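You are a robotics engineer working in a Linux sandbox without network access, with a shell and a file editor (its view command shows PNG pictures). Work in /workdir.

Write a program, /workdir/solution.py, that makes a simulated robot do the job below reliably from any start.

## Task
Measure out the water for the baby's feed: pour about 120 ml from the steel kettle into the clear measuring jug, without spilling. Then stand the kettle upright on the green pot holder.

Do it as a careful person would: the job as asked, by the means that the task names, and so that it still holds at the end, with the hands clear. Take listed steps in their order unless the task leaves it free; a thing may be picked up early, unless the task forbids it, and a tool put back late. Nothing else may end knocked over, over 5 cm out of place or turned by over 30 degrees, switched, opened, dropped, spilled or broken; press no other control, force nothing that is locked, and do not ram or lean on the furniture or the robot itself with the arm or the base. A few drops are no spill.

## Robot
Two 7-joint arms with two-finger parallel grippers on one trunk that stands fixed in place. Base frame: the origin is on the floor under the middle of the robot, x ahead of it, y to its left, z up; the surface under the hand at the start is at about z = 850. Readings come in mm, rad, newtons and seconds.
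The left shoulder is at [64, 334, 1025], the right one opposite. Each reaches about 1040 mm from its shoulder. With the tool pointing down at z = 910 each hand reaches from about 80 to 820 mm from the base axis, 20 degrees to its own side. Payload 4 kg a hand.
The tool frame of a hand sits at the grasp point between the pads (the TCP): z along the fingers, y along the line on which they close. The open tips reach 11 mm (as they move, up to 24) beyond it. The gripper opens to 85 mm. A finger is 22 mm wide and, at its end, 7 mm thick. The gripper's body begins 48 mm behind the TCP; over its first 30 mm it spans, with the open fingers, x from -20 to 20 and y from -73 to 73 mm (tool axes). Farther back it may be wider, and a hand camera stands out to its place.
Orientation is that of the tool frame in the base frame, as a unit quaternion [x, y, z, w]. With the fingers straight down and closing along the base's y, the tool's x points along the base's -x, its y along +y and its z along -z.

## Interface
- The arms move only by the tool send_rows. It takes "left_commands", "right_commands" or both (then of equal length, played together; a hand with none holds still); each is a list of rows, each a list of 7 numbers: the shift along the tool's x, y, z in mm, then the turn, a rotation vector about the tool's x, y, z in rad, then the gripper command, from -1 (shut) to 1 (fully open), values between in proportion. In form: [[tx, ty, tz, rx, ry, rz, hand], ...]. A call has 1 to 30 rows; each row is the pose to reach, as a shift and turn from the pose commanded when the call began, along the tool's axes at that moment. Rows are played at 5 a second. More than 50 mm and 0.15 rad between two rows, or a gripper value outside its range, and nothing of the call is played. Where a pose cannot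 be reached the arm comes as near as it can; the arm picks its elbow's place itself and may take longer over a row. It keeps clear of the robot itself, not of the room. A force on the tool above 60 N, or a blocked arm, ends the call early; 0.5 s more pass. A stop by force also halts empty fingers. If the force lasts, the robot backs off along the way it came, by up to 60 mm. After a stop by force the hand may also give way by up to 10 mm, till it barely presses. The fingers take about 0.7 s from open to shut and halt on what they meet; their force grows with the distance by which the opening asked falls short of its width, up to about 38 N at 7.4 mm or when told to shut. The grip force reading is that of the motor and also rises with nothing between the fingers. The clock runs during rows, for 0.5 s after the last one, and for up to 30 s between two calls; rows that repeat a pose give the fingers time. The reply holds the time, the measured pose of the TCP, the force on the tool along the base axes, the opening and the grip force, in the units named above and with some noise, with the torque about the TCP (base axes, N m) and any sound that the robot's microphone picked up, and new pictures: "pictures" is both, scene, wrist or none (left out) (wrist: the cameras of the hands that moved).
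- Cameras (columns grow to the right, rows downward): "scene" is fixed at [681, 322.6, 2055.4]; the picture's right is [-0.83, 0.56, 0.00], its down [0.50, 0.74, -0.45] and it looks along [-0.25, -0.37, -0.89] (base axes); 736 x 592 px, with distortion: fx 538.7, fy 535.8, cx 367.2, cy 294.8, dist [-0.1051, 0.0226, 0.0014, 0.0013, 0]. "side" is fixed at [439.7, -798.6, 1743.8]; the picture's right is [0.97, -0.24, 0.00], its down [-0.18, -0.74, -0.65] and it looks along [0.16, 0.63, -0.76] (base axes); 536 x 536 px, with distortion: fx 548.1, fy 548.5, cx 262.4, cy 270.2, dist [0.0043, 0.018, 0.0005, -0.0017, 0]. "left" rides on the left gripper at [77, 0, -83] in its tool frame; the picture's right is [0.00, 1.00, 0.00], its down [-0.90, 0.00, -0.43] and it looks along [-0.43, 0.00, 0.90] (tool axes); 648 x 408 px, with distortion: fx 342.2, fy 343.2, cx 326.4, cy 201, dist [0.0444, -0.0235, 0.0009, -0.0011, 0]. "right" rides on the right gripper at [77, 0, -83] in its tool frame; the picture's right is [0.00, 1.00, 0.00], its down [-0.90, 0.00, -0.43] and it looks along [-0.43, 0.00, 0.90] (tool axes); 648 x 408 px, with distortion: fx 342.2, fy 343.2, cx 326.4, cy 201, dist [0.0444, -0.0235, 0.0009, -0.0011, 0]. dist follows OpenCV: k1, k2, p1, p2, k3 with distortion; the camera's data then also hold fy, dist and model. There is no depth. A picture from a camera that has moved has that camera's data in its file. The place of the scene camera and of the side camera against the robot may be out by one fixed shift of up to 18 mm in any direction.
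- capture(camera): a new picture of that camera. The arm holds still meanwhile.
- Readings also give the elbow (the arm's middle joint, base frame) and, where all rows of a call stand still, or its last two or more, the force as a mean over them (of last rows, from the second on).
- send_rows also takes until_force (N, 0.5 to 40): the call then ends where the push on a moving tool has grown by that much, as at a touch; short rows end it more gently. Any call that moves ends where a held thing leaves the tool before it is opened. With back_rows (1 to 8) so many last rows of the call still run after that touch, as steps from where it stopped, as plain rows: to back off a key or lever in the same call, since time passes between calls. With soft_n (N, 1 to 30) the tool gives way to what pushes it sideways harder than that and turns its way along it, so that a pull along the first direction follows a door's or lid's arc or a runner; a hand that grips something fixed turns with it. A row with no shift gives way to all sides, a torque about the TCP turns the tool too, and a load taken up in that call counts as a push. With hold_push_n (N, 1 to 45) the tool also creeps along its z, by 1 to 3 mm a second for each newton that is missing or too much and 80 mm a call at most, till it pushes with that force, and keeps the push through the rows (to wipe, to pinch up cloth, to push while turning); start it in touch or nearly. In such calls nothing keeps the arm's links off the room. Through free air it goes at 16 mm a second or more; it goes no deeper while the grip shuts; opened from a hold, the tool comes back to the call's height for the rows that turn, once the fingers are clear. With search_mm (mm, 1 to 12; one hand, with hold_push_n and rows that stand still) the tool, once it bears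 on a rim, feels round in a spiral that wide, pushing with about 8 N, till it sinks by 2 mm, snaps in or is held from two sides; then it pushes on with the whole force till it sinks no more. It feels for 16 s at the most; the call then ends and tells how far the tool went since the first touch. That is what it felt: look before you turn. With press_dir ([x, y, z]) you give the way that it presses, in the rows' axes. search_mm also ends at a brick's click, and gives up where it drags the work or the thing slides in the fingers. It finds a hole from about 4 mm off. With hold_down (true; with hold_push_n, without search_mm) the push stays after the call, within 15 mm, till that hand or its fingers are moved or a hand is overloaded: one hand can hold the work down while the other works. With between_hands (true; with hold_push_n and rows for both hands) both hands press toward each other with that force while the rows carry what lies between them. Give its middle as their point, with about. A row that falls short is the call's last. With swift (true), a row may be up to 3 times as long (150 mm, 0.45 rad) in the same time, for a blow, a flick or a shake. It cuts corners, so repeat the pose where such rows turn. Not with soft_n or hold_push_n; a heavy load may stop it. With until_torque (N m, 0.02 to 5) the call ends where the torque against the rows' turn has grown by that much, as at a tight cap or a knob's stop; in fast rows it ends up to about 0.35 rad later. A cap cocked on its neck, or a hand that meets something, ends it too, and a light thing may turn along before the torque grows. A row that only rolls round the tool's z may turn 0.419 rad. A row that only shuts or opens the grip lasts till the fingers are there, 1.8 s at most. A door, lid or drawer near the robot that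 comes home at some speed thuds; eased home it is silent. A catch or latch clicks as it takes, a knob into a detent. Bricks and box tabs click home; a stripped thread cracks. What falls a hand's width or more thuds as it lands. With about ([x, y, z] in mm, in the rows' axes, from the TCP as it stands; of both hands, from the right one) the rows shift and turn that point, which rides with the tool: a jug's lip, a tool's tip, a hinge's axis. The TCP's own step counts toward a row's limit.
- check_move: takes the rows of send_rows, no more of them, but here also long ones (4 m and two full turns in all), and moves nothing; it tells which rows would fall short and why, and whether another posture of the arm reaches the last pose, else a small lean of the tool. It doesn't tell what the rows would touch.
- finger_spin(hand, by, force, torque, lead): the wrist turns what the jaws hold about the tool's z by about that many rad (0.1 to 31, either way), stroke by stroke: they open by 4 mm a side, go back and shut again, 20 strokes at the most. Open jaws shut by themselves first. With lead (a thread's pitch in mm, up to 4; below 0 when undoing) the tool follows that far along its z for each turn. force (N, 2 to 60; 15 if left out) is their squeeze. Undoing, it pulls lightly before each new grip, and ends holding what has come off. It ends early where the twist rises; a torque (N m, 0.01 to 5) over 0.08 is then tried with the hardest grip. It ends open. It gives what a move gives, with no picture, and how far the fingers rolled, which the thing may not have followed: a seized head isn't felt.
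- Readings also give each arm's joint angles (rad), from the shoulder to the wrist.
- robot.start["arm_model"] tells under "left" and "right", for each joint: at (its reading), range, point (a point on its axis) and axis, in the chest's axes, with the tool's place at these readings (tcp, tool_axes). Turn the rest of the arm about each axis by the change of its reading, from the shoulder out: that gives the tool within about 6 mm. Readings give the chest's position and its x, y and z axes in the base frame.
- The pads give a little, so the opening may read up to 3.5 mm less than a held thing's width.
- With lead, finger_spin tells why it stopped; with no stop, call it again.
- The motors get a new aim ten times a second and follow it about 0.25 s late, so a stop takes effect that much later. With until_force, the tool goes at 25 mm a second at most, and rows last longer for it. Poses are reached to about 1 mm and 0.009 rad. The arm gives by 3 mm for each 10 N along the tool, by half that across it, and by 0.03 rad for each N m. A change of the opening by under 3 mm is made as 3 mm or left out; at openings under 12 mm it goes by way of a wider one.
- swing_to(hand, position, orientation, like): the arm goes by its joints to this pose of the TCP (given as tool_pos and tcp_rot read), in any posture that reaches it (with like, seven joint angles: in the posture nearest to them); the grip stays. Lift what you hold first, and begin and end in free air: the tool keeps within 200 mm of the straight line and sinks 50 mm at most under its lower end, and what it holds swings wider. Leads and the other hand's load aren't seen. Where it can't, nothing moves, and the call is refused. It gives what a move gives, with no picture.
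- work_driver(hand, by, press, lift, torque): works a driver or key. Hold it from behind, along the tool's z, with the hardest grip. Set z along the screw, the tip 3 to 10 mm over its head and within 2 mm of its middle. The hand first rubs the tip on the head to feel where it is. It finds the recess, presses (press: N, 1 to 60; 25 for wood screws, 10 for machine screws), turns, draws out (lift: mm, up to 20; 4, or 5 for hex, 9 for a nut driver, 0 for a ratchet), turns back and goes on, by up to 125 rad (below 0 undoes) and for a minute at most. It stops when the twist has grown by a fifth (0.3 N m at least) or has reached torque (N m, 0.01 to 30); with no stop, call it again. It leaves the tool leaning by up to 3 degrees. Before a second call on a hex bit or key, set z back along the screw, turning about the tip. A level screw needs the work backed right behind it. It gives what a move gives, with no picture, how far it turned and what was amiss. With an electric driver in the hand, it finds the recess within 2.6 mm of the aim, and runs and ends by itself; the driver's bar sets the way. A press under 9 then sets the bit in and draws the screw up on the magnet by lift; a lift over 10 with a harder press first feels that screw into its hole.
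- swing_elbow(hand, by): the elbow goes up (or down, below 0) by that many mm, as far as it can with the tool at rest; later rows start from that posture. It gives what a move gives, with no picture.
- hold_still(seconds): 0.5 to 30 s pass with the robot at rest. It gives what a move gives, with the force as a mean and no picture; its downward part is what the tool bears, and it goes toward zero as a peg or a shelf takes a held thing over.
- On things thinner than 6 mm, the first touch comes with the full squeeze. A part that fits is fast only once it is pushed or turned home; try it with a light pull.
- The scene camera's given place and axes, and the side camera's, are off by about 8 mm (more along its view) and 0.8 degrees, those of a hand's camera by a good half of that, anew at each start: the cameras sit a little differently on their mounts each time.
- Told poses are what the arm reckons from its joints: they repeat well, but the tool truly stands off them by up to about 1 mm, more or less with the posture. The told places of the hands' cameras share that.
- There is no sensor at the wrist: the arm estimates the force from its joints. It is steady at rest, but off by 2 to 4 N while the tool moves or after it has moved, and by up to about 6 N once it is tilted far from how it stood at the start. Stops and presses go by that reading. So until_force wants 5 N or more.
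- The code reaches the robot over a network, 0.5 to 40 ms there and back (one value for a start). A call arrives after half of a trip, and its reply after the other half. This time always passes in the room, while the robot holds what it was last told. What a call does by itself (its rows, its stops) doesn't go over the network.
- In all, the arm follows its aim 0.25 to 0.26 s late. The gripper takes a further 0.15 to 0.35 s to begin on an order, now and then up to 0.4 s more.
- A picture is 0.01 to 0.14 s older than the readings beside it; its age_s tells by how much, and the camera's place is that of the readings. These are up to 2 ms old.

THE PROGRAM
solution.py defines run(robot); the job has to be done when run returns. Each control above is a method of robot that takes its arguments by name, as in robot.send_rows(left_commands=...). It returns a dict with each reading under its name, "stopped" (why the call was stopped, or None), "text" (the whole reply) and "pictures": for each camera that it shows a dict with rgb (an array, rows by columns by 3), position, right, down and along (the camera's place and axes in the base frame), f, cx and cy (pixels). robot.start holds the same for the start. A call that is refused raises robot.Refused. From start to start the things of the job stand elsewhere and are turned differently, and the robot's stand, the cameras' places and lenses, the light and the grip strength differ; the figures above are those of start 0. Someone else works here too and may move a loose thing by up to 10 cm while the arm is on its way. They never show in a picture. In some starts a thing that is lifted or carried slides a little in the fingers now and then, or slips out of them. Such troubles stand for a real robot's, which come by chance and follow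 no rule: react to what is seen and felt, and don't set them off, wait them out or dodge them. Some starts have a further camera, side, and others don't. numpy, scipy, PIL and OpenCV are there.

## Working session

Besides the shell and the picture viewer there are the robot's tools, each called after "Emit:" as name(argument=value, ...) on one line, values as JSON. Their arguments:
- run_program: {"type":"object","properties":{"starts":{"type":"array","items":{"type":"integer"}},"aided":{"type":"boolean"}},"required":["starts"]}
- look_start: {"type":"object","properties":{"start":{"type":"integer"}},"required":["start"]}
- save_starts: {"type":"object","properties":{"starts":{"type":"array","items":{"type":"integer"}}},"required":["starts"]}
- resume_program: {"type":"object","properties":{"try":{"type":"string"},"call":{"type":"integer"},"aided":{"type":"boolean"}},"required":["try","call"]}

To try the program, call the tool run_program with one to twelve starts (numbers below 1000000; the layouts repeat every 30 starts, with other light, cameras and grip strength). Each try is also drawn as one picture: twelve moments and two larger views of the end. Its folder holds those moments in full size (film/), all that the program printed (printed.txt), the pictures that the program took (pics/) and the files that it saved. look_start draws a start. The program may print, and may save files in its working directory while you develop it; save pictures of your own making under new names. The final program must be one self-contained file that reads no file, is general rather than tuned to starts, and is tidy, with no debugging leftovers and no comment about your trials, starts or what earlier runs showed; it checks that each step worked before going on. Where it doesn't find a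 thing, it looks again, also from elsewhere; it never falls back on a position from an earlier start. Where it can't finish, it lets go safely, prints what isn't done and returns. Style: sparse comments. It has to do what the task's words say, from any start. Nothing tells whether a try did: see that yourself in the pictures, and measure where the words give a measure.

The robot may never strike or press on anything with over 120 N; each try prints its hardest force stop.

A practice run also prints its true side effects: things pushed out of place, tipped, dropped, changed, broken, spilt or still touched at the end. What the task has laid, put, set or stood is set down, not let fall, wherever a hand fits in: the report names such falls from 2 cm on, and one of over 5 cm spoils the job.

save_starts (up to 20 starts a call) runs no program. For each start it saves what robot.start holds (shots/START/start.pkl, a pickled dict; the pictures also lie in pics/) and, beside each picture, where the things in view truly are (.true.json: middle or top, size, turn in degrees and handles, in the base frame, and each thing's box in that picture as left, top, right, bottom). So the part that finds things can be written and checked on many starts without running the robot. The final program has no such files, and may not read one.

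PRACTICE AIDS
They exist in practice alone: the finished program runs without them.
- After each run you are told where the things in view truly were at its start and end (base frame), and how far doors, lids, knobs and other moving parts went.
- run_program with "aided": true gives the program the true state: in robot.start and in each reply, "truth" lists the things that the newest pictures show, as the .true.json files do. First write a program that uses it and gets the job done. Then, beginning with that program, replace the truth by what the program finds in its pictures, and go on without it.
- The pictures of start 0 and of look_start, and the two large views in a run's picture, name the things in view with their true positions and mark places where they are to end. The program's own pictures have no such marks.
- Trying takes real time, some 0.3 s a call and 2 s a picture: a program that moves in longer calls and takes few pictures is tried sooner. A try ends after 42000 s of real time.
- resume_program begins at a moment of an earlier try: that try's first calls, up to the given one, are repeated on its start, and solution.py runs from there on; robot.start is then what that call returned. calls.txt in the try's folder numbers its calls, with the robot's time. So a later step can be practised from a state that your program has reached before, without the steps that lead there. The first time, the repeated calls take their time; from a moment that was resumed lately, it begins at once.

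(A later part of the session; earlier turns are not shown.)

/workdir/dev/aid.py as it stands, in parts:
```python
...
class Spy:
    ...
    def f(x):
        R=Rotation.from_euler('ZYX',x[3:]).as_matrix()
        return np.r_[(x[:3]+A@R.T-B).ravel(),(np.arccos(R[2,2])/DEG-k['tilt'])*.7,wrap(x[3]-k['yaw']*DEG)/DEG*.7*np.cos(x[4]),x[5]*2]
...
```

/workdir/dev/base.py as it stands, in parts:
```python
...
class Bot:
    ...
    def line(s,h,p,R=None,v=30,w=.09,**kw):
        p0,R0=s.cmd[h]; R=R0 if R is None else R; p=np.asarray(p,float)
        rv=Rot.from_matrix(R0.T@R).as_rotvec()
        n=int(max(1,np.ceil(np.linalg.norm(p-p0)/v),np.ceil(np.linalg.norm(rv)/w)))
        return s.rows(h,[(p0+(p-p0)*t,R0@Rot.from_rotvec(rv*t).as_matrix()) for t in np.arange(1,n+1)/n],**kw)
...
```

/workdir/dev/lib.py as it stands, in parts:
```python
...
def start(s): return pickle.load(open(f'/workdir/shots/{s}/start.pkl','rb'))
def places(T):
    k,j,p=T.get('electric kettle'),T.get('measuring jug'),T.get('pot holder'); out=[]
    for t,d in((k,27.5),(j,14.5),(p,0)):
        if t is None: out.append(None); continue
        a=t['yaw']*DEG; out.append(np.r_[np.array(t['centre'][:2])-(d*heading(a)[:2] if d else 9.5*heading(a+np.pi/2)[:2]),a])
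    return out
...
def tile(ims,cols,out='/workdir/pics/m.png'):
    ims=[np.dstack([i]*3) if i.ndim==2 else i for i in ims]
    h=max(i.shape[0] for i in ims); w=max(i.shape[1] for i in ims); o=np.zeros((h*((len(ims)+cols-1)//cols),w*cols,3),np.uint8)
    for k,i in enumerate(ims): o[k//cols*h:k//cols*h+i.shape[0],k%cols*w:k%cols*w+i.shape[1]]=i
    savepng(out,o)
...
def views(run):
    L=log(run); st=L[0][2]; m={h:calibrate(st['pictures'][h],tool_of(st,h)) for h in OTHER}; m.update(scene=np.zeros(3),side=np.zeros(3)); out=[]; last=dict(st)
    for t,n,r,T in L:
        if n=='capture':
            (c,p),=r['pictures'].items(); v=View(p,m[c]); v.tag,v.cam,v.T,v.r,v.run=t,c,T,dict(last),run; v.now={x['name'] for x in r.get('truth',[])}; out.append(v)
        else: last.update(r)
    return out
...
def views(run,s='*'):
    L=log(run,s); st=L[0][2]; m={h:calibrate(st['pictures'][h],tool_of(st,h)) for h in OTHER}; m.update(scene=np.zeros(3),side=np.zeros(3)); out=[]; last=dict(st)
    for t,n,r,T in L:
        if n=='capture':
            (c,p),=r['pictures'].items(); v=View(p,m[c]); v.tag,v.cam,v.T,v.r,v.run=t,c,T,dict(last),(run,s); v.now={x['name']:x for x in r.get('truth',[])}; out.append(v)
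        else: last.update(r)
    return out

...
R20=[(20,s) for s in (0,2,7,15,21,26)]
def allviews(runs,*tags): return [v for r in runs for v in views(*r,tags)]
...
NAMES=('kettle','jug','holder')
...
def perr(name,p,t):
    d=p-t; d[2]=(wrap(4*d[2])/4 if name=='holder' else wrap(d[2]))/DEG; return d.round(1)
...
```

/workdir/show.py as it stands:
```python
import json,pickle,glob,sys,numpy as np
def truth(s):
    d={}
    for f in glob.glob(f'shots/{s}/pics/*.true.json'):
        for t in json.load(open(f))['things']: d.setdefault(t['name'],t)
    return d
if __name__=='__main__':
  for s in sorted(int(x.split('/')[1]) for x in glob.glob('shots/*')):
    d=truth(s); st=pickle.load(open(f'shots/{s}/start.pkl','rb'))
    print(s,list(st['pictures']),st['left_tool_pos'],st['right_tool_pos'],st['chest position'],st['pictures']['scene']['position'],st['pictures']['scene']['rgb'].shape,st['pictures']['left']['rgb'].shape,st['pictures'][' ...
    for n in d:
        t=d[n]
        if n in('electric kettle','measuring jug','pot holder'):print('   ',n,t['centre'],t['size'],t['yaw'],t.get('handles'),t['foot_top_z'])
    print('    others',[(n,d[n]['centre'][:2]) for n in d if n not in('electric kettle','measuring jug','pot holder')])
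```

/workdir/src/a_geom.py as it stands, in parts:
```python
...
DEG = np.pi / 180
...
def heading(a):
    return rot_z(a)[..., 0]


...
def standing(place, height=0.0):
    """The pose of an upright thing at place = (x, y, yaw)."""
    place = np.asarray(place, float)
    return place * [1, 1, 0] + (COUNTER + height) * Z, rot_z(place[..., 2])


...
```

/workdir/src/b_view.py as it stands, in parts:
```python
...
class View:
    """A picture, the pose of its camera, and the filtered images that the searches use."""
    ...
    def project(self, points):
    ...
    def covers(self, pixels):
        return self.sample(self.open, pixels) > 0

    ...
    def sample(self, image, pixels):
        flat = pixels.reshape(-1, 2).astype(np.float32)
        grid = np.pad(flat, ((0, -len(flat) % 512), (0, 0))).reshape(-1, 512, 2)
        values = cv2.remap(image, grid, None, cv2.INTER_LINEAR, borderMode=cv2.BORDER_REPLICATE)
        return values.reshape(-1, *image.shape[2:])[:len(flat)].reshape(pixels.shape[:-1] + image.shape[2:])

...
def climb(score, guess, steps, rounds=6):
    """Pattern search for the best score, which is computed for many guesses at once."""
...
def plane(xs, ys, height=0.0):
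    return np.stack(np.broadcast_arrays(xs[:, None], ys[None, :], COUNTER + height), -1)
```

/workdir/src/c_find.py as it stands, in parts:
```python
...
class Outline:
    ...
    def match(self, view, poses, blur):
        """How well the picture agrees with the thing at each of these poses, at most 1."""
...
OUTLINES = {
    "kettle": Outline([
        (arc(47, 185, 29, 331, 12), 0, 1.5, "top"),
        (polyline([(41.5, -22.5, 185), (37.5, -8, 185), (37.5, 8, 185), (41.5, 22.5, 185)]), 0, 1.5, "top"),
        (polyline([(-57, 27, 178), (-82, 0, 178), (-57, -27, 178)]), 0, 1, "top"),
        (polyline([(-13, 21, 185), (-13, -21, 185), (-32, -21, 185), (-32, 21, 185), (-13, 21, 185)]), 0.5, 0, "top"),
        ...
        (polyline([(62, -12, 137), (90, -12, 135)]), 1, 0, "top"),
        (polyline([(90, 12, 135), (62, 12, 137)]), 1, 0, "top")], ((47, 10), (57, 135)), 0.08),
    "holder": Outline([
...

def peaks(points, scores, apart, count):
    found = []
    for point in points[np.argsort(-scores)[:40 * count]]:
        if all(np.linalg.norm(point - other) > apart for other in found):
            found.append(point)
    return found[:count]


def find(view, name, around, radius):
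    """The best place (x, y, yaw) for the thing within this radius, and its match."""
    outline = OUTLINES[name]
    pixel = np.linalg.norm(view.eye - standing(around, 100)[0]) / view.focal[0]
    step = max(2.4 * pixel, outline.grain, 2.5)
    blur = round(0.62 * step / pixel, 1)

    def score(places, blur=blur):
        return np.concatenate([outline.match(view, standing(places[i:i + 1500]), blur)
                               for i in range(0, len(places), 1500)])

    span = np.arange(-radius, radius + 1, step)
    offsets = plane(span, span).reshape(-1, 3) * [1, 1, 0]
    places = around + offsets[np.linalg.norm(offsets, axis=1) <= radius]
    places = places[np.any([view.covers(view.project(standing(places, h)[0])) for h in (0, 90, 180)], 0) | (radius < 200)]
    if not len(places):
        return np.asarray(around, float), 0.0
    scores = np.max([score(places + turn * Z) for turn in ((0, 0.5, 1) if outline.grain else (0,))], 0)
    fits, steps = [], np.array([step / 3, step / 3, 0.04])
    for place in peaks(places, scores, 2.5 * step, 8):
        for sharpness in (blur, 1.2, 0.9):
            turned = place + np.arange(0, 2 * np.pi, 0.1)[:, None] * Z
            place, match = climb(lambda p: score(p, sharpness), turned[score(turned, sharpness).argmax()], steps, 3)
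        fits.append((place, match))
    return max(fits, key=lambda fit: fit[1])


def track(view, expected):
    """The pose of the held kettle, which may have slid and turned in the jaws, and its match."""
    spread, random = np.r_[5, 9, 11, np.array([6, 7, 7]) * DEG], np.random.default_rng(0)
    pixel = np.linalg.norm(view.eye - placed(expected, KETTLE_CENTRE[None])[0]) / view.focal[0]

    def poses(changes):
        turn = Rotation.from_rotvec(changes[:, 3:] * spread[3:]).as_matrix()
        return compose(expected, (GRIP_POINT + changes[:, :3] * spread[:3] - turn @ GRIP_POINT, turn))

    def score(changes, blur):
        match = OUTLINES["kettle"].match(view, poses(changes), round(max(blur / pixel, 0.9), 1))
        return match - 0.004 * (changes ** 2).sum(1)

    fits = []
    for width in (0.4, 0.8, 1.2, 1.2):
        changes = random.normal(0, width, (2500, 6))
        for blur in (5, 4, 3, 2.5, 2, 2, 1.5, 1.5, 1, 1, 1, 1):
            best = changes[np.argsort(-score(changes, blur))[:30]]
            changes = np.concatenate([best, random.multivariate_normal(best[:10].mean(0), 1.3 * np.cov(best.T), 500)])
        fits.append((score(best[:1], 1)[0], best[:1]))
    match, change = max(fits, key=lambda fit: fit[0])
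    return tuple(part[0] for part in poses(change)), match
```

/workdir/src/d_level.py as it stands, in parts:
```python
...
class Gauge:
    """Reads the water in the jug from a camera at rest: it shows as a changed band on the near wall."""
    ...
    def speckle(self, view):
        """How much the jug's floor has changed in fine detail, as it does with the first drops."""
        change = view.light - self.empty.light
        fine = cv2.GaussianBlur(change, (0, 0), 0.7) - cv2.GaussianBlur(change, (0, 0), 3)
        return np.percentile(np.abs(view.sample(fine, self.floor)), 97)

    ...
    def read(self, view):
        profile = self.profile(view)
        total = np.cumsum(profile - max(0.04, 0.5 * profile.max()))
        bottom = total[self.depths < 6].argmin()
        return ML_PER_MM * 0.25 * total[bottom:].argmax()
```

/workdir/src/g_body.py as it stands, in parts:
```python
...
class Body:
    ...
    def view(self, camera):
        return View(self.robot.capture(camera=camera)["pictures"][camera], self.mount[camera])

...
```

View /workdir/pics/m.png

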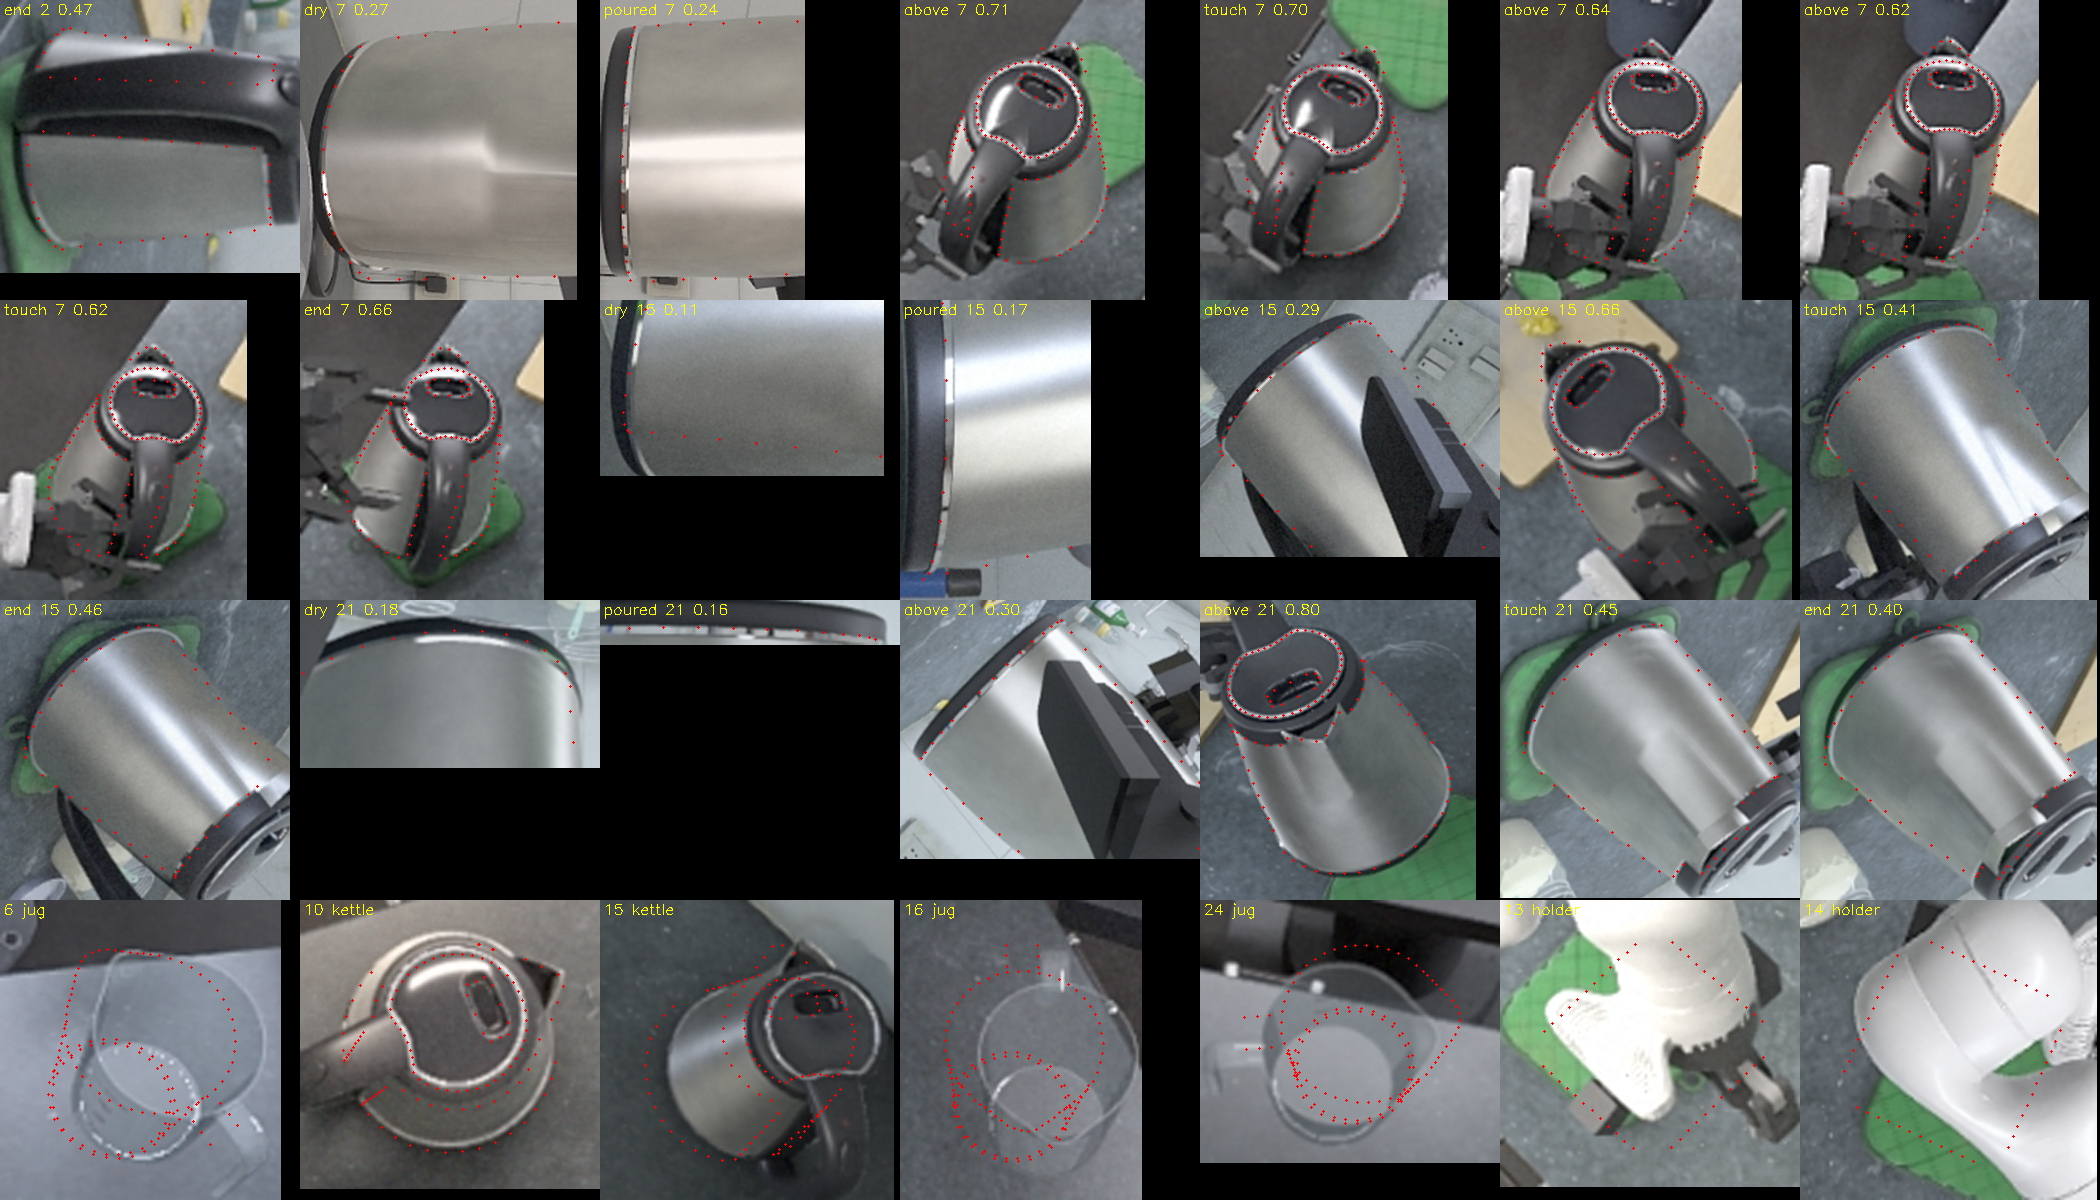

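```bash
cd /workdir; export OMP_NUM_THREADS=1; cat > /tmp/a.py <<'E'
exec(open('/workdir/dev/lib.py').read())
for s,i in ((6,1),(10,0),(15,0),(16,1),(24,1),(12,1),(18,1),(18,0),(1,1),(27,1)):
    v=View(start(s)['pictures']['scene']); name=NAMES[i]; t=places(truth(s))[i]; p,m=find(v,name,t,50)
    o=OUTLINES[name]; around=np.array([350.,0,0]); pixel=np.linalg.norm(v.eye-standing(around,100)[0])/v.focal[0]
    out=''
    for k,blur in ((2.4,1.5),(2,1.2),(1.6,1.0)):
        step=k*pixel; span=np.arange(-950,951,step); P=around+plane(span,span).reshape(-1,3)*[1,1,0]; P=P[np.linalg.norm(P-around,axis=1)<950]
        P=P[v.covers(v.project(standing(P,90)[0]))]; t0=time.time()
        S=np.concatenate([o.match(v,standing(P[i:i+1500]),blur) for i in range(0,len(P),1500)])
        near=np.linalg.norm((P-p)[:,:2],axis=1)<8; b=S[near].max(); pk=peaks(P,S,2.5*step,300); r=[j for j,q in enumerate(pk) if np.linalg.norm((q-p)[:2])<8]
        out+=' | true %.2f max %.2f rank %s %.1fs'%(b,S.max(),r[:1],time.time()-t0)
    print(s,name,perr(name,p,t),'%.2f px %.1f'%(m,pixel),out)
E
python /tmp/a.py
```

```text
6 jug [ 4.5 22.  32.7] 0.44 px 2.4  | true 0.10 max 0.29 rank [95] 16.7s | true 0.18 max 0.29 rank [12] 18.0s | true 0.27 max 0.29 rank [1] 19.2s
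10 kettle [-4.1 -0.   0.6] 0.69 px 2.2  | true 0.14 max 0.17 rank [7] 15.4s | true 0.29 max 0.29 rank [0] 16.6s | true 0.30 max 0.30 rank [0] 16.7sTraceback (most recent call last):
  File "/tmp/a.py", line 10, in <module>
    near=np.linalg.norm((P-p)[:,:2],axis=1)<8; b=S[near].max(); pk=peaks(P,S,2.5*step,300); r=[j for j,q in enumerate(pk) if np.linalg.norm((q-p)[:2])<8]
                                                 ~~~~~~~~~~~^^
    return umr_maximum(a, axis, None, out, keepdims, initial, where)
ValueError: zero-size array to reduction operation maximum which has no identity
```

```bash
cd /workdir; export OMP_NUM_THREADS=1; python - <<'E'
s=open('src/c_find.py').read()
a=s.index('def peaks'); b=s.index('def track')
s=s[:a]+'''def peaks(points, scores, apart, count):
    points, found = points[np.argsort(-scores)[:40 * count]], []
    while len(points) and len(found) < count:
        found.append(points[0])
        points = points[np.linalg.norm((points - points[0])[:, :2], axis=1) > apart]
    return np.array(found)


def find(view, name, around, radius, height=0.0):
    """The best place (x, y, yaw) for the thing within this radius, and its match."""
    outline = OUTLINES[name]
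    pixel = np.linalg.norm(view.eye - standing(around, 100)[0]) / view.focal[0]
    step = max(1.7 * pixel, outline.grain, 2)
    coarse = round(0.62 * step / pixel, 1)

    def score(places, blur):
        return np.concatenate([outline.match(view, standing(places[i:i + 1500], height), blur)
                               for i in range(0, len(places), 1500)])

    span = np.arange(-radius, radius + 1, step)
    offsets = plane(span, span).reshape(-1, 3) * [1, 1, 0]
    places = around + offsets[np.linalg.norm(offsets, axis=1) <= radius]
    places = places[np.any([view.covers(view.project(standing(places, h)[0])) for h in (0, 90, 180)], 0)]
    if not len(places):
        return np.asarray(around, float), 0.0
    scores = np.max([score(places + turn * Z, coarse) for turn in ((0, 0.5, 1) if outline.grain else (0,))], 0)
    nudges = np.array(list(product((-0.6 * step, 0, 0.6 * step), (-0.6 * step, 0, 0.6 * step), np.arange(48) * 7.5 * DEG)))
    places = (peaks(places, scores, 3 * step, 40)[:, None] + nudges).reshape(-1, 3)
    fits, steps = [], np.array([step / 3, step / 3, 0.04])
    for place in peaks(places, score(places, coarse), 2 * step, 5):
        for blur in (coarse, 0.9):
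            turned = place + np.arange(0, 2 * np.pi, 0.06)[:, None] * Z
            place, match = climb(lambda p: score(p, blur), turned[score(turned, blur).argmax()], steps, 4)
        fits.append((place, match))
    return max(fits, key=lambda fit: fit[1])


'''+s[b:]
open('src/c_find.py','w').write(s)
E
cat > /tmp/sc.py <<'E'
exec(open('/workdir/dev/lib.py').read())
src=open('/workdir/src/c_find.py').read(); exec(src[src.index('def find('):].replace('def find(','def find_all(').replace('return max(fits, key=lambda fit: fit[1])','return sorted(fits,key=lambda f:-f[1])'))
import os
for s in range(int(sys.argv[1]),int(sys.argv[2]),2):
    v=View(start(s)['pictures']['scene']); T=places(truth(s)); out=''; t0=time.time()
    for name,t in zip(NAMES,T):
        if t is None: out+=' | hidden'; continue
        F=find_all(v,name,np.array([350.,0,0]),1300); p,m=F[0]
        good=[f[1] for f in F if np.linalg.norm((f[0]-t)[:2])<60]; bad=[f[1] for f in F if np.linalg.norm((f[0]-t)[:2])>=60]
        out+=' | %s %.2f/%.2f'%(perr(name,p,t).round().astype(int),max(good+[0]),max(bad+[0]))
    print(s,out,'%.1fs'%(time.time()-t0),T[0][:2].round(),flush=True)
E
python /tmp/sc.py 0 30 > /tmp/o0 & python /tmp/sc.py 1 30 > /tmp/o1; wait; cat /tmp/o0 /tmp/o1 | sort -n
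```

```text
0  | [-6 17  0] 0.78/0.34 | [-1 16  2] 0.59/0.34 | [-6 16  1] 0.95/0.00 6.8s [ 722. -319.]
1  | [-9  8  1] 0.82/0.00 | [-10  10  -1] 0.59/0.42 | [-2 11  0] 0.94/0.00 5.1s [ 875. -273.]
2  | [-9  4 -2] 0.81/0.00 | [-11  13   2] 0.87/0.00 | [-9 17  0] 0.84/0.00 5.9s [ 730. -326.]
3  | [  0 -15   2] 0.79/0.00 | [ -4 -15   0] 0.70/0.34 | [-11 -16   0] 0.93/0.00 5.8s [ 850. -333.]
4  | [-19  -7  -2] 0.79/0.00 | [-18  -5   1] 0.71/0.30 | [-20  -8  -1] 0.89/0.00 5.9s [ 654. -280.]
5  | [  1 -11   0] 0.77/0.00 | [-3 -5  1] 0.77/0.38 | [ 0 -4 -1] 0.85/0.00 6.1s [ 785. -275.]
6  | [ 2 15 -1] 0.70/0.32 | [ 4 21  0] 0.48/0.34 | [ 8 19 -1] 0.96/0.00 5.6s [ 829. -161.]
7  | [-19   3   2] 0.75/0.34 | [-25   1   1] 0.69/0.33 | [-27   5   0] 0.94/0.00 5.0s [1013. -334.]
8  | [20 -8  3] 0.84/0.33 | [  9 -12   4] 0.63/0.36 | [ 0 -6  2] 0.84/0.00 5.4s [ 897. -273.]
9  | [ 1 -5  1] 0.84/0.00 | [-5  3  0] 0.72/0.00 | [-6 16  0] 0.67/0.00 5.9s [ 735. -265.]
10  | [-4  0  1] 0.69/0.26 | [-2  1  1] 0.71/0.32 | [-2  1 -1] 0.88/0.00 5.9s [ 660. -149.]
11  | [13 -5 -1] 0.81/0.00 | [14  0  0] 0.78/0.37 | [18  6  0] 0.89/0.00 5.6s [ 795. -200.]
12  | [-12   0   0] 0.81/0.00 | [ -13    4 -177] 0.49/0.44 | [-8  4  0] 0.91/0.00 5.5s [ 795. -336.]
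13  | [ 8 35  2] 0.78/0.00 | [-1 33  3] 0.84/0.00 | [-11  51   2] 0.39/0.00 5.9s [ 731. -269.]
14  | [-15  31   2] 0.83/0.00 | [-27  26  -1] 0.73/0.36 | [-32  41  -1] 0.37/0.32 5.8s [ 674. -410.]
15  | [  3 -21   1] 0.81/0.00 | [  4 -14  -2] 0.67/0.36 | [  5 -20  -1] 0.95/0.00 4.3s [ 548. -956.]
16  | [-1 29  0] 0.84/0.00 | [ 1 27 -2] 0.58/0.33 | [ 3 27 -1] 0.90/0.00 5.0s [ 460. -899.]
17  | [-11  18   0] 0.82/0.00 | [-14  24  -1] 0.78/0.37 | [-7 34  0] 0.77/0.00 5.6s [ 939. -244.]
18  | [-10  -4   0] 0.54/0.00 | [-9 -9 -1] 0.49/0.29 | [ -6 -15   0] 0.96/0.00 7.1s [ 742. -261.]
19  | [17  0  0] 0.78/0.00 | [16  1  2] 0.85/0.31 | [15  5  0] 0.95/0.00 5.0s [ 587. -852.]
20  | [ 6 16  0] 0.73/0.00 | [ 4 14  1] 0.74/0.00 | [ 2 15  0] 0.90/0.00 5.9s [ 726. -309.]
21  | [-15  24   0] 0.83/0.00 | [-22  27   0] 0.77/0.00 | [-23  36   1] 0.80/0.00 7.0s [ 709. -330.]
22  | [  9 -27   2] 0.77/0.22 | [  5 -22   1] 0.65/0.30 | [ -1 -23   1] 0.89/0.00 5.3s [ 644. -212.]
23  | [-4 -5  1] 0.82/0.00 | [-7  1  1] 0.82/0.34 | [-4  8  0] 0.68/0.00 5.4s [ 742. -225.]
24  | [ 22 -11   1] 0.86/0.00 | [-420 -889  178] 0.00/0.28 | [ 17 -11   0] 0.94/0.00 5.6s [ 771. -310.]
25  | [-18   5   0] 0.77/0.00 | [-18   6   0] 0.89/0.00 | [-20   1   0] 0.94/0.00 5.5s [ 966. -169.]
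26  | [ -2 -32   0] 0.88/0.00 | [ -3 -27  -1] 0.76/0.00 | [  0 -26   0] 0.85/0.00 6.4s [ 606. -283.]
27  | [-1 -9  0] 0.78/0.29 | [ -4  -7 136] 0.69/0.00 | [ -2 -10   0] 0.94/0.00 5.2s [ 805. -317.]
28  | [ 4 -7  1] 0.92/0.00 | [-4  4  0] 0.69/0.00 | [-7 11  0] 0.65/0.00 5.8s [ 718. -369.]
29  | [11 -4  1] 0.87/0.00 | [8 0 0] 0.83/0.00 | [10  0  0] 0.94/0.00 7.0s [ 855. -316.]
```

```bash
cd /workdir; export OMP_NUM_THREADS=1; cat > /tmp/a.py <<'E'
exec(open('/workdir/dev/lib.py').read())
src=open('/workdir/src/c_find.py').read(); exec(src[src.index('def find('):].replace('def find(','def find_all(').replace('return max(fits, key=lambda fit: fit[1])','return sorted(fits,key=lambda f:-f[1])'))
for s in ((24,12,6,18,27),(1,0,16,8,22))[int(sys.argv[1])]:
    v=View(start(s)['pictures']['scene']); t=places(truth(s))[1]; out=''
    for st in (.08,.05,.03):
        OUTLINES['jug'].strong=st
        p,m=find(v,'jug',t,50)
        F=find_all(v,'jug',np.array([350.,0,0]),1300); bad=[f for f in F if np.linalg.norm((f[0]-t)[:2])>=60]
        out+=' | %s %.2f found %d bad %s'%(perr('jug',p,t).round().astype(int),m,len(bad)<len(F),bad and (bad[0][0][:2].round(),round(float(bad[0][1]),2)))
    print(s,t[:2].round(),out)
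E
python /tmp/a.py 0 > /tmp/o0 & python /tmp/a.py 1 > /tmp/o1; wait; cat /tmp/o0 /tmp/o1
```

```text
24 [365. -45.]  | [ 18 -12  -3] 0.49 found 0 bad (array([ -55., -934.]), 0.28) | [ 18 -13 -29] 0.47 found 0 bad (array([ -190., -1048.]), 0.33) | [ 17 -12  -4] 0.56 found 0 bad (array([ -190., -1048.]), 0.4)
12 [ 411. -235.]  | [-14   3   1] 0.51 found 1 bad (array([ 783., -336.]), 0.44) | [-14   3   1] 0.58 found 1 bad (array([ 783., -336.]), 0.48) | [-14   3  -1] 0.63 found 1 bad (array([ 783., -336.]), 0.51)
6 [609.  88.]  | [ 4 22 33] 0.44 found 1 bad (array([-296.,  481.]), 0.34) | [ 4 22  2] 0.55 found 1 bad (array([-299.,  489.]), 0.39) | [ 4 21  0] 0.60 found 1 bad (array([-295.,  491.]), 0.43)
18 [686. -18.]  | [-9 -9 -1] 0.49 found 1 bad (array([123.,  57.]), 0.29) | [ -7  -7 -55] 0.56 found 1 bad (array([ 55., 349.]), 0.32) | [ -7  -7 -44] 0.58 found 1 bad (array([ 55., 349.]), 0.36)
27 [ 437. -191.]  | [ -4  -7 136] 0.69 found 1 bad [] | [-4 -8 71] 0.70 found 1 bad [] | [-4 -8 70] 0.74 found 1 bad (array([ 28., 470.]), 0.38)
1 [ 579. -140.]  | [-10  10  -3] 0.58 found 1 bad (array([385., 964.]), 0.42) | [-10  10  -1] 0.64 found 1 bad (array([386., 964.]), 0.44) | [-11  10  -2] 0.69 found 1 bad (array([386., 964.]), 0.45)
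0 [ 287. -279.]  | [-1 16  2] 0.59 found 1 bad (array([  -53., -1126.]), 0.34) | [-2 16  2] 0.66 found 1 bad (array([  -54., -1123.]), 0.37) | [-2 17  2] 0.71 found 1 bad (array([  -54., -1123.]), 0.38)
16 [ 428. -401.]  | [ 1 27 -2] 0.58 found 1 bad (array([-341., -443.]), 0.33) | [ 1 27 -2] 0.65 found 1 bad (array([-341., -443.]), 0.35) | [ 1 27 -2] 0.70 found 1 bad (array([-349., -481.]), 0.39)
8 [622.  33.]  | [  9 -12   4] 0.63 found 1 bad (array([   54., -1131.]), 0.36) | [  9 -12   4] 0.68 found 1 bad (array([   54., -1131.]), 0.38) | [  9 -12   4] 0.71 found 1 bad (array([   70., -1127.]), 0.4)
22 [693.  98.]  | [  5 -23   1] 0.66 found 1 bad (array([ -44., -468.]), 0.3) | [  5 -23   1] 0.72 found 1 bad (array([ 108., -878.]), 0.31) | [  4 -23   0] 0.76 found 1 bad (array([ 108., -877.]), 0.34)
```

```bash
cd /workdir; export OMP_NUM_THREADS=1; sed -i 's/((47, 10), (57, 135)), 0.08)/((47, 10), (57, 135)), 0.05)/' src/c_find.py; cat > /tmp/a.py <<'E'
exec(open('/workdir/dev/lib.py').read())
ims=[]
for r in R20[:5]+[(16,9)]:
    V=views(*r,('empty','sip','poured','dry'))
    if not [v for v in V if v.tag=='empty']: print([v.tag for v in views(*r)]); continue
    e=[v for v in V if v.tag=='empty'][-1]; j,m=find(e,'jug',places(e.T)[1],30); g=Gauge(e,j)
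    im=np.full((500,700,3),255,np.uint8)
    for z in range(-5,50,5): cv2.line(im,(int((z+8)*12),0),(int((z+8)*12),499),(220,220,220)); cv2.putText(im,str(z),(int((z+8)*12),495),0,.4,(0,0,0))
    for y in (-.1,0,.1,.2,.3): cv2.line(im,(0,int(380-y*900)),(699,int(380-y*900)),(220,220,220))
    for k,v in enumerate(v for v in V if v.tag!='empty'):
        ch=v.sample(v.light-e.light,g.wall); p=np.median(ch,1)
        cv2.polylines(im,[np.c_[(g.depths+8)*12,380-p*900].astype(np.int32)],False,[(0,0,0),(255,0,0),(0,160,0),(0,0,255),(200,0,200),(0,170,170),(200,130,0),(120,120,120)][k%8],1,cv2.LINE_AA)
    cv2.putText(im,str(r)+' elev %.0f'%(np.arctan2(e.eye[2]-850,np.linalg.norm((e.eye-j)[:2])-46)/DEG),(300,20),0,.6,(0,0,0)); ims.append(im)
tile(ims,3)
E
python /tmp/a.py
```

```text
['', '', '', '', '']
```

View /workdir/pics/m.png

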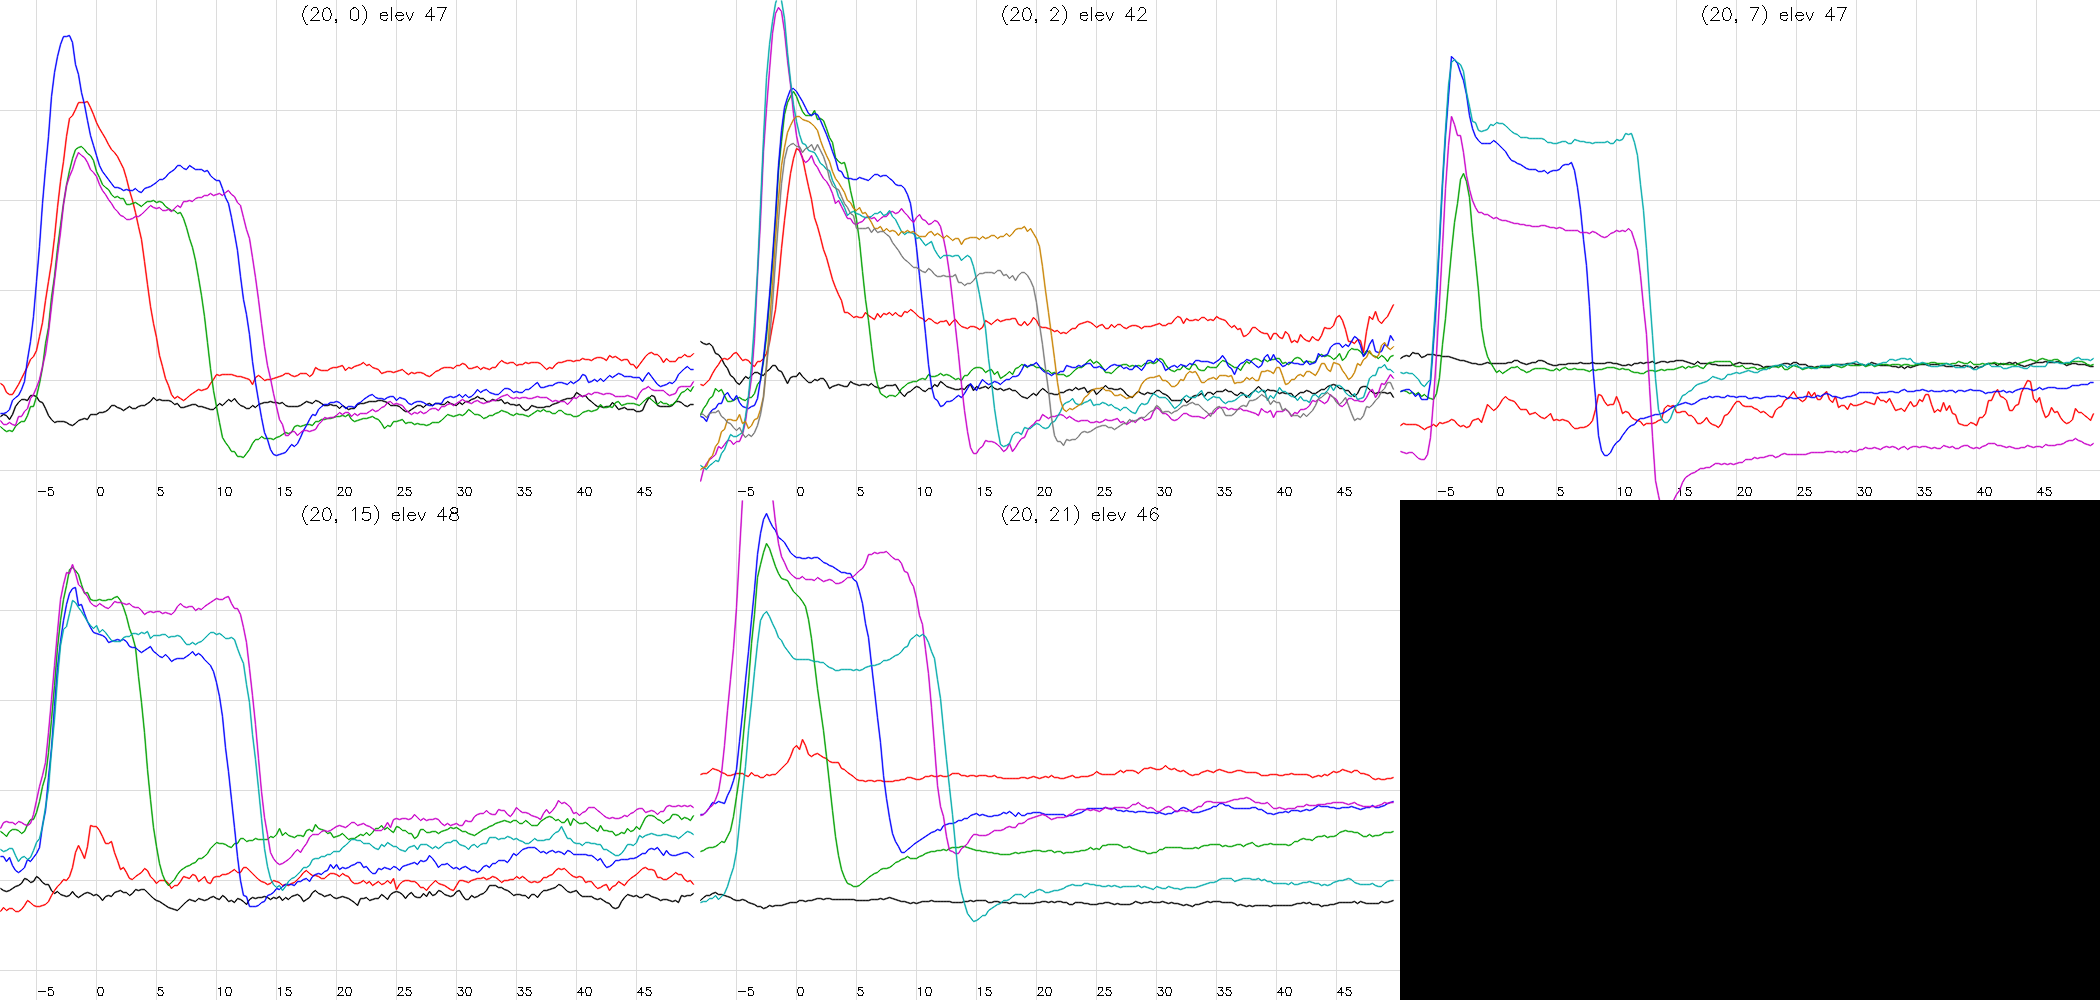

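```bash
cd /workdir; export OMP_NUM_THREADS=1; cat > /tmp/a.py <<'E'
exec(open('/workdir/dev/lib.py').read())
for r in R20[1:2]+R20[4:5]+R20[0:1]:
    V=views(*r,('empty','sip','poured','dry','seek'))
    e=V[0]; j,m=find(e,'jug',places(e.T)[1],30); c=e.project(standing(j)[0]); g=Gauge(e,j)
    for v in V[1:]:
        x,y=c.astype(int); w=np.s_[max(y-90,0):y+90,max(x-90,0):x+90]
        hp=lambda a:(cv2.GaussianBlur(a,(0,0),1)-cv2.GaussianBlur(a,(0,0),4))[w].copy()
        sh=cv2.phaseCorrelate(hp(e.light),hp(v.light),cv2.createHanningWindow(hp(e.light).shape[::-1],cv2.CV_32F))
        print(r,v.tag,(v.project(standing(j)[0])-c).round(2),np.round(sh[0],2),'%.3f'%g.speckle(v),v.T['measuring jug']['centre'])
E
python /tmp/a.py
```

```text
(20, 2) dry [-0.07 -0.04] [ 0.01 -0.1 ] 0.030 [618.0, 99.0, 922.0]
(20, 2) seek [-0.07 -0.07] [-0.04 -0.15] 0.031 [618.0, 99.0, 922.0]
(20, 2) seek [-0.07 -0.05] [-0.08 -0.08] 0.031 [618.0, 99.0, 922.0]
(20, 2) seek [ 0.   -0.06] [-0.04  0.  ] 0.031 [618.0, 99.0, 922.0]
(20, 2) seek [-0.02 -0.03] [-0.01 -0.08] 0.033 [618.0, 99.0, 922.0]
(20, 2) seek [ 0.   -0.04] [-0.17 -0.03] 0.033 [618.0, 99.0, 922.0]
(20, 2) seek [0. 0.] [-0.1   0.03] 0.031 [618.0, 99.0, 922.0]
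(20, 2) seek [0.04 0.  ] [0.05 0.02] 0.034 [618.0, 99.0, 922.0]
(20, 2) seek [ 0.   -0.04] [-0.03 -0.07] 0.033 [618.0, 99.0, 922.0]
(20, 2) seek [0.02 0.09] [-0.04  0.1 ] 0.034 [618.0, 99.0, 922.0]
(20, 2) seek [0.02 0.09] [-0.06  0.02] 0.035 [618.0, 99.0, 922.0]
(20, 2) seek [-0.01 -0.  ] [-0.07  0.  ] 0.035 [618.0, 99.0, 922.0]
(20, 2) seek [-0.08 -0.04] [-0.13  0.04] 0.036 [618.0, 99.0, 922.0]
(20, 2) seek [-0.08 -0.06] [-0.13 -0.03] 0.033 [618.0, 99.0, 922.0]
(20, 2) seek [0.06 0.  ] [-0.05  0.06] 0.036 [618.0, 99.0, 922.0]
(20, 2) seek [0.06 0.  ] [0.01 0.01] 0.117 [618.0, 99.0, 922.0]
(20, 2) sip [-0. -0.] [-0.24 -0.22] 0.075 [618.0, 99.0, 922.0]
(20, 2) sip [-0.01 -0.  ] [-0.78 -0.69] 0.043 [618.0, 99.0, 922.0]
(20, 2) sip [-0.01 -0.03] [-0.92 -1.04] 0.064 [618.0, 99.0, 922.0]
(20, 2) sip [-0.06 -0.07] [2.36 2.68] 0.071 [618.0, 99.0, 922.0]
(20, 2) sip [0. 0.] [-0.87 -0.68] 0.063 [618.0, 99.0, 922.0]
(20, 2) sip [0.06 0.  ] [-0.68 -0.6 ] 0.066 [618.0, 99.0, 922.0]
(20, 2) poured [-0.01 -0.03] [-0.73 -0.65] 0.063 [618.0, 99.0, 922.0]
(20, 21) dry [0.09 0.05] [0.02 0.02] 0.009 [468.0, 56.0, 922.0]
(20, 21) seek [0.13 0.06] [0.04 0.04] 0.010 [468.0, 56.0, 922.0]
(20, 21) seek [0.11 0.05] [0.02 0.03] 0.009 [468.0, 56.0, 922.0]
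(20, 21) seek [0.09 0.07] [0.03 0.05] 0.009 [468.0, 56.0, 922.0]
(20, 21) seek [0.09 0.07] [-0.03  0.05] 0.009 [468.0, 56.0, 922.0]
(20, 21) seek [0.09 0.07] [-0.    0.05] 0.010 [468.0, 56.0, 922.0]
(20, 21) seek [0.11 0.05] [-0.02  0.04] 0.009 [468.0, 56.0, 922.0]
(20, 21) seek [0.11 0.05] [0.04 0.04] 0.009 [468.0, 56.0, 922.0]
(20, 21) seek [-0.    0.02] [-0.03  0.03] 0.009 [468.0, 56.0, 922.0]
(20, 21) seek [0.06 0.02] [0.01 0.03] 0.010 [468.0, 56.0, 922.0]
(20, 21) seek [0.09 0.07] [0.01 0.04] 0.010 [468.0, 56.0, 922.0]
(20, 21) seek [0.09 0.05] [0.04 0.03] 0.009 [468.0, 56.0, 922.0]
(20, 21) seek [0.01 0.02] [0.02 0.03] 0.009 [468.0, 56.0, 922.0]
(20, 21) seek [0.01 0.02] [-0.04  0.02] 0.014 [468.0, 56.0, 922.0]
(20, 21) seek [0.11 0.05] [0.08 0.07] 0.084 [468.0, 56.0, 922.0]
(20, 21) sip [0.11 0.05] [ 0.07 -0.03] 0.077 [468.0, 56.0, 922.0]
(20, 21) sip [0.11 0.05] [ 0.09 -1.29] 0.022 [468.0, 56.0, 922.0]
(20, 21) sip [ 0.04 -0.  ] [ 0.06 -1.44] 0.049 [468.0, 56.0, 922.0]
(20, 21) sip [ 0.02 -0.02] [ 0.57 -2.8 ] 0.082 [468.0, 56.0, 922.0]
(20, 21) poured [ 0.04 -0.02] [ 0.32 -1.5 ] 0.082 [468.0, 56.0, 922.0]
(20, 0) dry [0.02 0.16] [-0.03  0.21] 0.028 [285.0, -293.0, 922.0]
(20, 0) seek [-0.    0.06] [-0.05  0.08] 0.027 [285.0, -293.0, 922.0]
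(20, 0) seek [-0.    0.06] [-0.01  0.11] 0.028 [285.0, -293.0, 922.0]
(20, 0) seek [-0.11  0.1 ] [-0.03  0.11] 0.026 [285.0, -293.0, 922.0]
(20, 0) seek [-0.    0.09] [-0.05  0.05] 0.027 [285.0, -293.0, 922.0]
(20, 0) seek [-0.03  0.06] [-0.06  0.1 ] 0.028 [285.0, -293.0, 922.0]
(20, 0) seek [-0.11  0.1 ] [-0.08  0.12] 0.026 [285.0, -293.0, 922.0]
(20, 0) seek [-0.    0.08] [-0.08  0.11] 0.027 [285.0, -293.0, 922.0]
(20, 0) seek [-0.06  0.1 ] [-0.07  0.13] 0.028 [285.0, -293.0, 922.0]
(20, 0) seek [0.02 0.04] [0.01 0.1 ] 0.027 [285.0, -293.0, 922.0]
(20, 0) seek [-0.06  0.1 ] [-0.03  0.13] 0.026 [285.0, -293.0, 922.0]
(20, 0) seek [-0.08  0.1 ] [-0.06  0.16] 0.024 [285.0, -293.0, 922.0]
(20, 0) seek [-0.11  0.08] [-0.02  0.1 ] 0.027 [285.0, -293.0, 922.0]
(20, 0) seek [-0.05  0.04] [-0.14  0.09] 0.027 [285.0, -293.0, 922.0]
(20, 0) seek [0.02 0.09] [-0.04  0.12] 0.028 [285.0, -293.0, 922.0]
(20, 0) seek [-0.11  0.11] [-0.08  0.06] 0.027 [285.0, -293.0, 922.0]
(20, 0) seek [-0.13  0.09] [-0.13  0.08] 0.027 [285.0, -293.0, 922.0]
(20, 0) seek [-0.11  0.1 ] [-0.13  0.09] 0.026 [285.0, -293.0, 922.0]
(20, 0) seek [-0.11  0.1 ] [-0.05  0.18] 0.037 [285.0, -293.0, 922.0]
(20, 0) seek [0.02 0.04] [-0.15 -0.06] 0.068 [285.0, -293.0, 922.0]
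(20, 0) sip [-0.03  0.09] [-0.07 -0.83] 0.030 [285.0, -293.0, 922.0]
(20, 0) sip [-0.    0.04] [-0.06 -0.74] 0.054 [285.0, -293.0, 922.0]
(20, 0) sip [-0.03  0.06] [-0.44 -0.99] 0.074 [285.0, -293.0, 922.0]
(20, 0) poured [-0.07  0.07] [ 0.02 -0.85] 0.066 [285.0, -293.0, 922.0]
```

```bash
cd /workdir; export OMP_NUM_THREADS=1; cat > /tmp/a.py <<'E'
exec(open('/workdir/dev/lib.py').read())
rng=np.random.default_rng(0); o=OUTLINES['kettle']
N=np.array(list(product((-4,-2,0,2,4),(-4,-2,0,2,4),(-.03,0,.03))))
V=allviews(R20,'pre','hover')
for h,v in zip(V[::2],V[1::2]):
    t=find(h,'kettle',places(v.T)[0],20)[0]; out=''
    for blur in (1.5,3,5):
        f=lambda p:o.match(v,standing(p+N),blur).max()
        B=[f(t+rng.uniform(20,100)*heading(rng.uniform(0,7))+rng.normal(0,.2)*Z) for _ in range(60)]
        out+=' | %.2f  bad %s'%(f(t),np.percentile(B,(50,90,100)).round(2))
    print(v.run,out)
E
python /tmp/a.py; cat /tmp/pl.py; grep -h MOVED runs/0*/printed.txt | head
```

```text
(20, 0)  | 0.26  bad [0.04 0.11 0.15] | 0.36  bad [0.06 0.14 0.22] | 0.42  bad [0.05 0.13 0.19]
(20, 0)  | 0.15  bad [0.01 0.07 0.13] | 0.24  bad [0.01 0.09 0.18] | 0.26  bad [0.02 0.09 0.17]
(20, 2)  | 0.08  bad [-0.01  0.08  0.14] | 0.14  bad [-0.02  0.06  0.14] | 0.12  bad [-0.01  0.1   0.18]
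(20, 2)  | 0.34  bad [0.03 0.08 0.14] | 0.39  bad [0.03 0.09 0.15] | 0.37  bad [0.02 0.11 0.19]
(20, 7)  | 0.36  bad [0.06 0.11 0.14] | 0.45  bad [0.06 0.14 0.23] | 0.49  bad [0.03 0.15 0.25]
(20, 7)  | 0.04  bad [0.   0.08 0.14] | 0.02  bad [0.02 0.11 0.16] | 0.04  bad [0.01 0.09 0.15]
(20, 7)  | 0.06  bad [0.01 0.08 0.17] | 0.03  bad [0.01 0.08 0.16] | 0.06  bad [0.01 0.07 0.17]
(20, 15)  | 0.07  bad [0.02 0.09 0.15] | 0.02  bad [0.03 0.08 0.14] | 0.02  bad [0.04 0.12 0.16]
(20, 21)  | 0.12  bad [0.03 0.11 0.16] | 0.34  bad [0.02 0.1  0.16] | 0.34  bad [0.02 0.12 0.19]
(20, 21)  | 0.18  bad [-0.    0.08  0.12] | 0.31  bad [0.01 0.09 0.12] | 0.37  bad [0.02 0.11 0.18]
(20, 26)  | 0.24  bad [0.04 0.06 0.11] | 0.29  bad [0.02 0.1  0.15] | 0.27  bad [0.03 0.1  0.15]
exec(open('/workdir/dev/lib.py').read())
for s in map(int,sys.argv[1:]):
    room=room_of(s); t=time.time(); o='%2d K %s %d:'%(s,room.places['kettle'][:2].round(),room.places['kettle'][2]/DEG)
    def g(p):
        global o
        W=plan_grasp(room,p)
        if W: o+=' take %.1f %s%+d p%d;'%(W[0].cost,W[0].choice.hand,W[0].choice.side,round(W[0].choice.pitch/DEG))
        return W
    W=g(True)
    if not W:
        T=plan_tow(room,True)
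        if not T: print(o,'NO TOW'); continue
        h,grip,place=T[0].choice; o+=' TOW %.1f %s lean %d to %s %d;'%(T[0].cost,h,np.arcsin(grip[1][0,2])/DEG,np.round(place[:2]),place[2]/DEG)
        room.put('kettle',place); W=g(True)
        if not W: print(o,'NO TAKE'); continue
    hold=W[0].choice
    L=holder_legs(room,hold)
    if L: o+=' land %.1f'%L[0].cost
    else:
        S=staging_legs(room,hold,False)
        if not S: print(o,'NO STAGE'); continue
        o+=' STAGE %.1f %s %d;'%(S[0].cost,np.round(S[0].choice[:2]),S[0].choice[2]/DEG); room.put('kettle',S[0].choice)
        if not g(False): o+=' NO TAKE'
    print(o,'t %.0f'%(time.time()-t),flush=True)
    if o and t['name']!='kettle lid' and o['foot_top_z'][0]<864 and t['foot_top_z'][0]<864 and np.hypot(*np.subtract(t['centre'],o['centre'])[:2])>8: say('MOVED',t['name'],o['centre'],o['yaw'],t['centre'],t['yaw'],n)
46.6 MOVED electric kettle [821.0, -345.0, 946.0] -19.0 [745.0, -338.0, 946.0] -58.0 send_rows
90.3 MOVED measuring jug [404.0, -248.0, 922.0] -120.0 [412.0, -294.0, 922.0] -119.0 swing_to
92.3 MOVED measuring jug [412.0, -298.0, 922.0] -119.0 [419.0, -335.0, 922.0] -120.0 swing_to
47.5 MOVED electric kettle [750.0, -325.0, 946.0] -14.0 [737.0, -342.0, 946.0] -53.0 send_rows
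191.0 MOVED pot holder [383.0, 315.0, 856.0] -155.0 [392.0, 314.0, 856.0] -156.0 send_rows
186.3 MOVED electric kettle [771.0, -224.0, 963.0] -133.0 [780.0, -230.0, 957.0] -136.0 send_rows
186.3 MOVED pot holder [804.0, -219.0, 856.0] 55.0 [797.0, -226.0, 856.0] 55.0 send_rows
48.5 MOVED electric kettle [736.0, -333.0, 946.0] -7.0 [627.0, -133.0, 947.0] 33.0 send_rows
51.5 MOVED electric kettle [990.0, -351.0, 946.0] -143.0 [811.0, -425.0, 946.0] -132.0 send_rows
```

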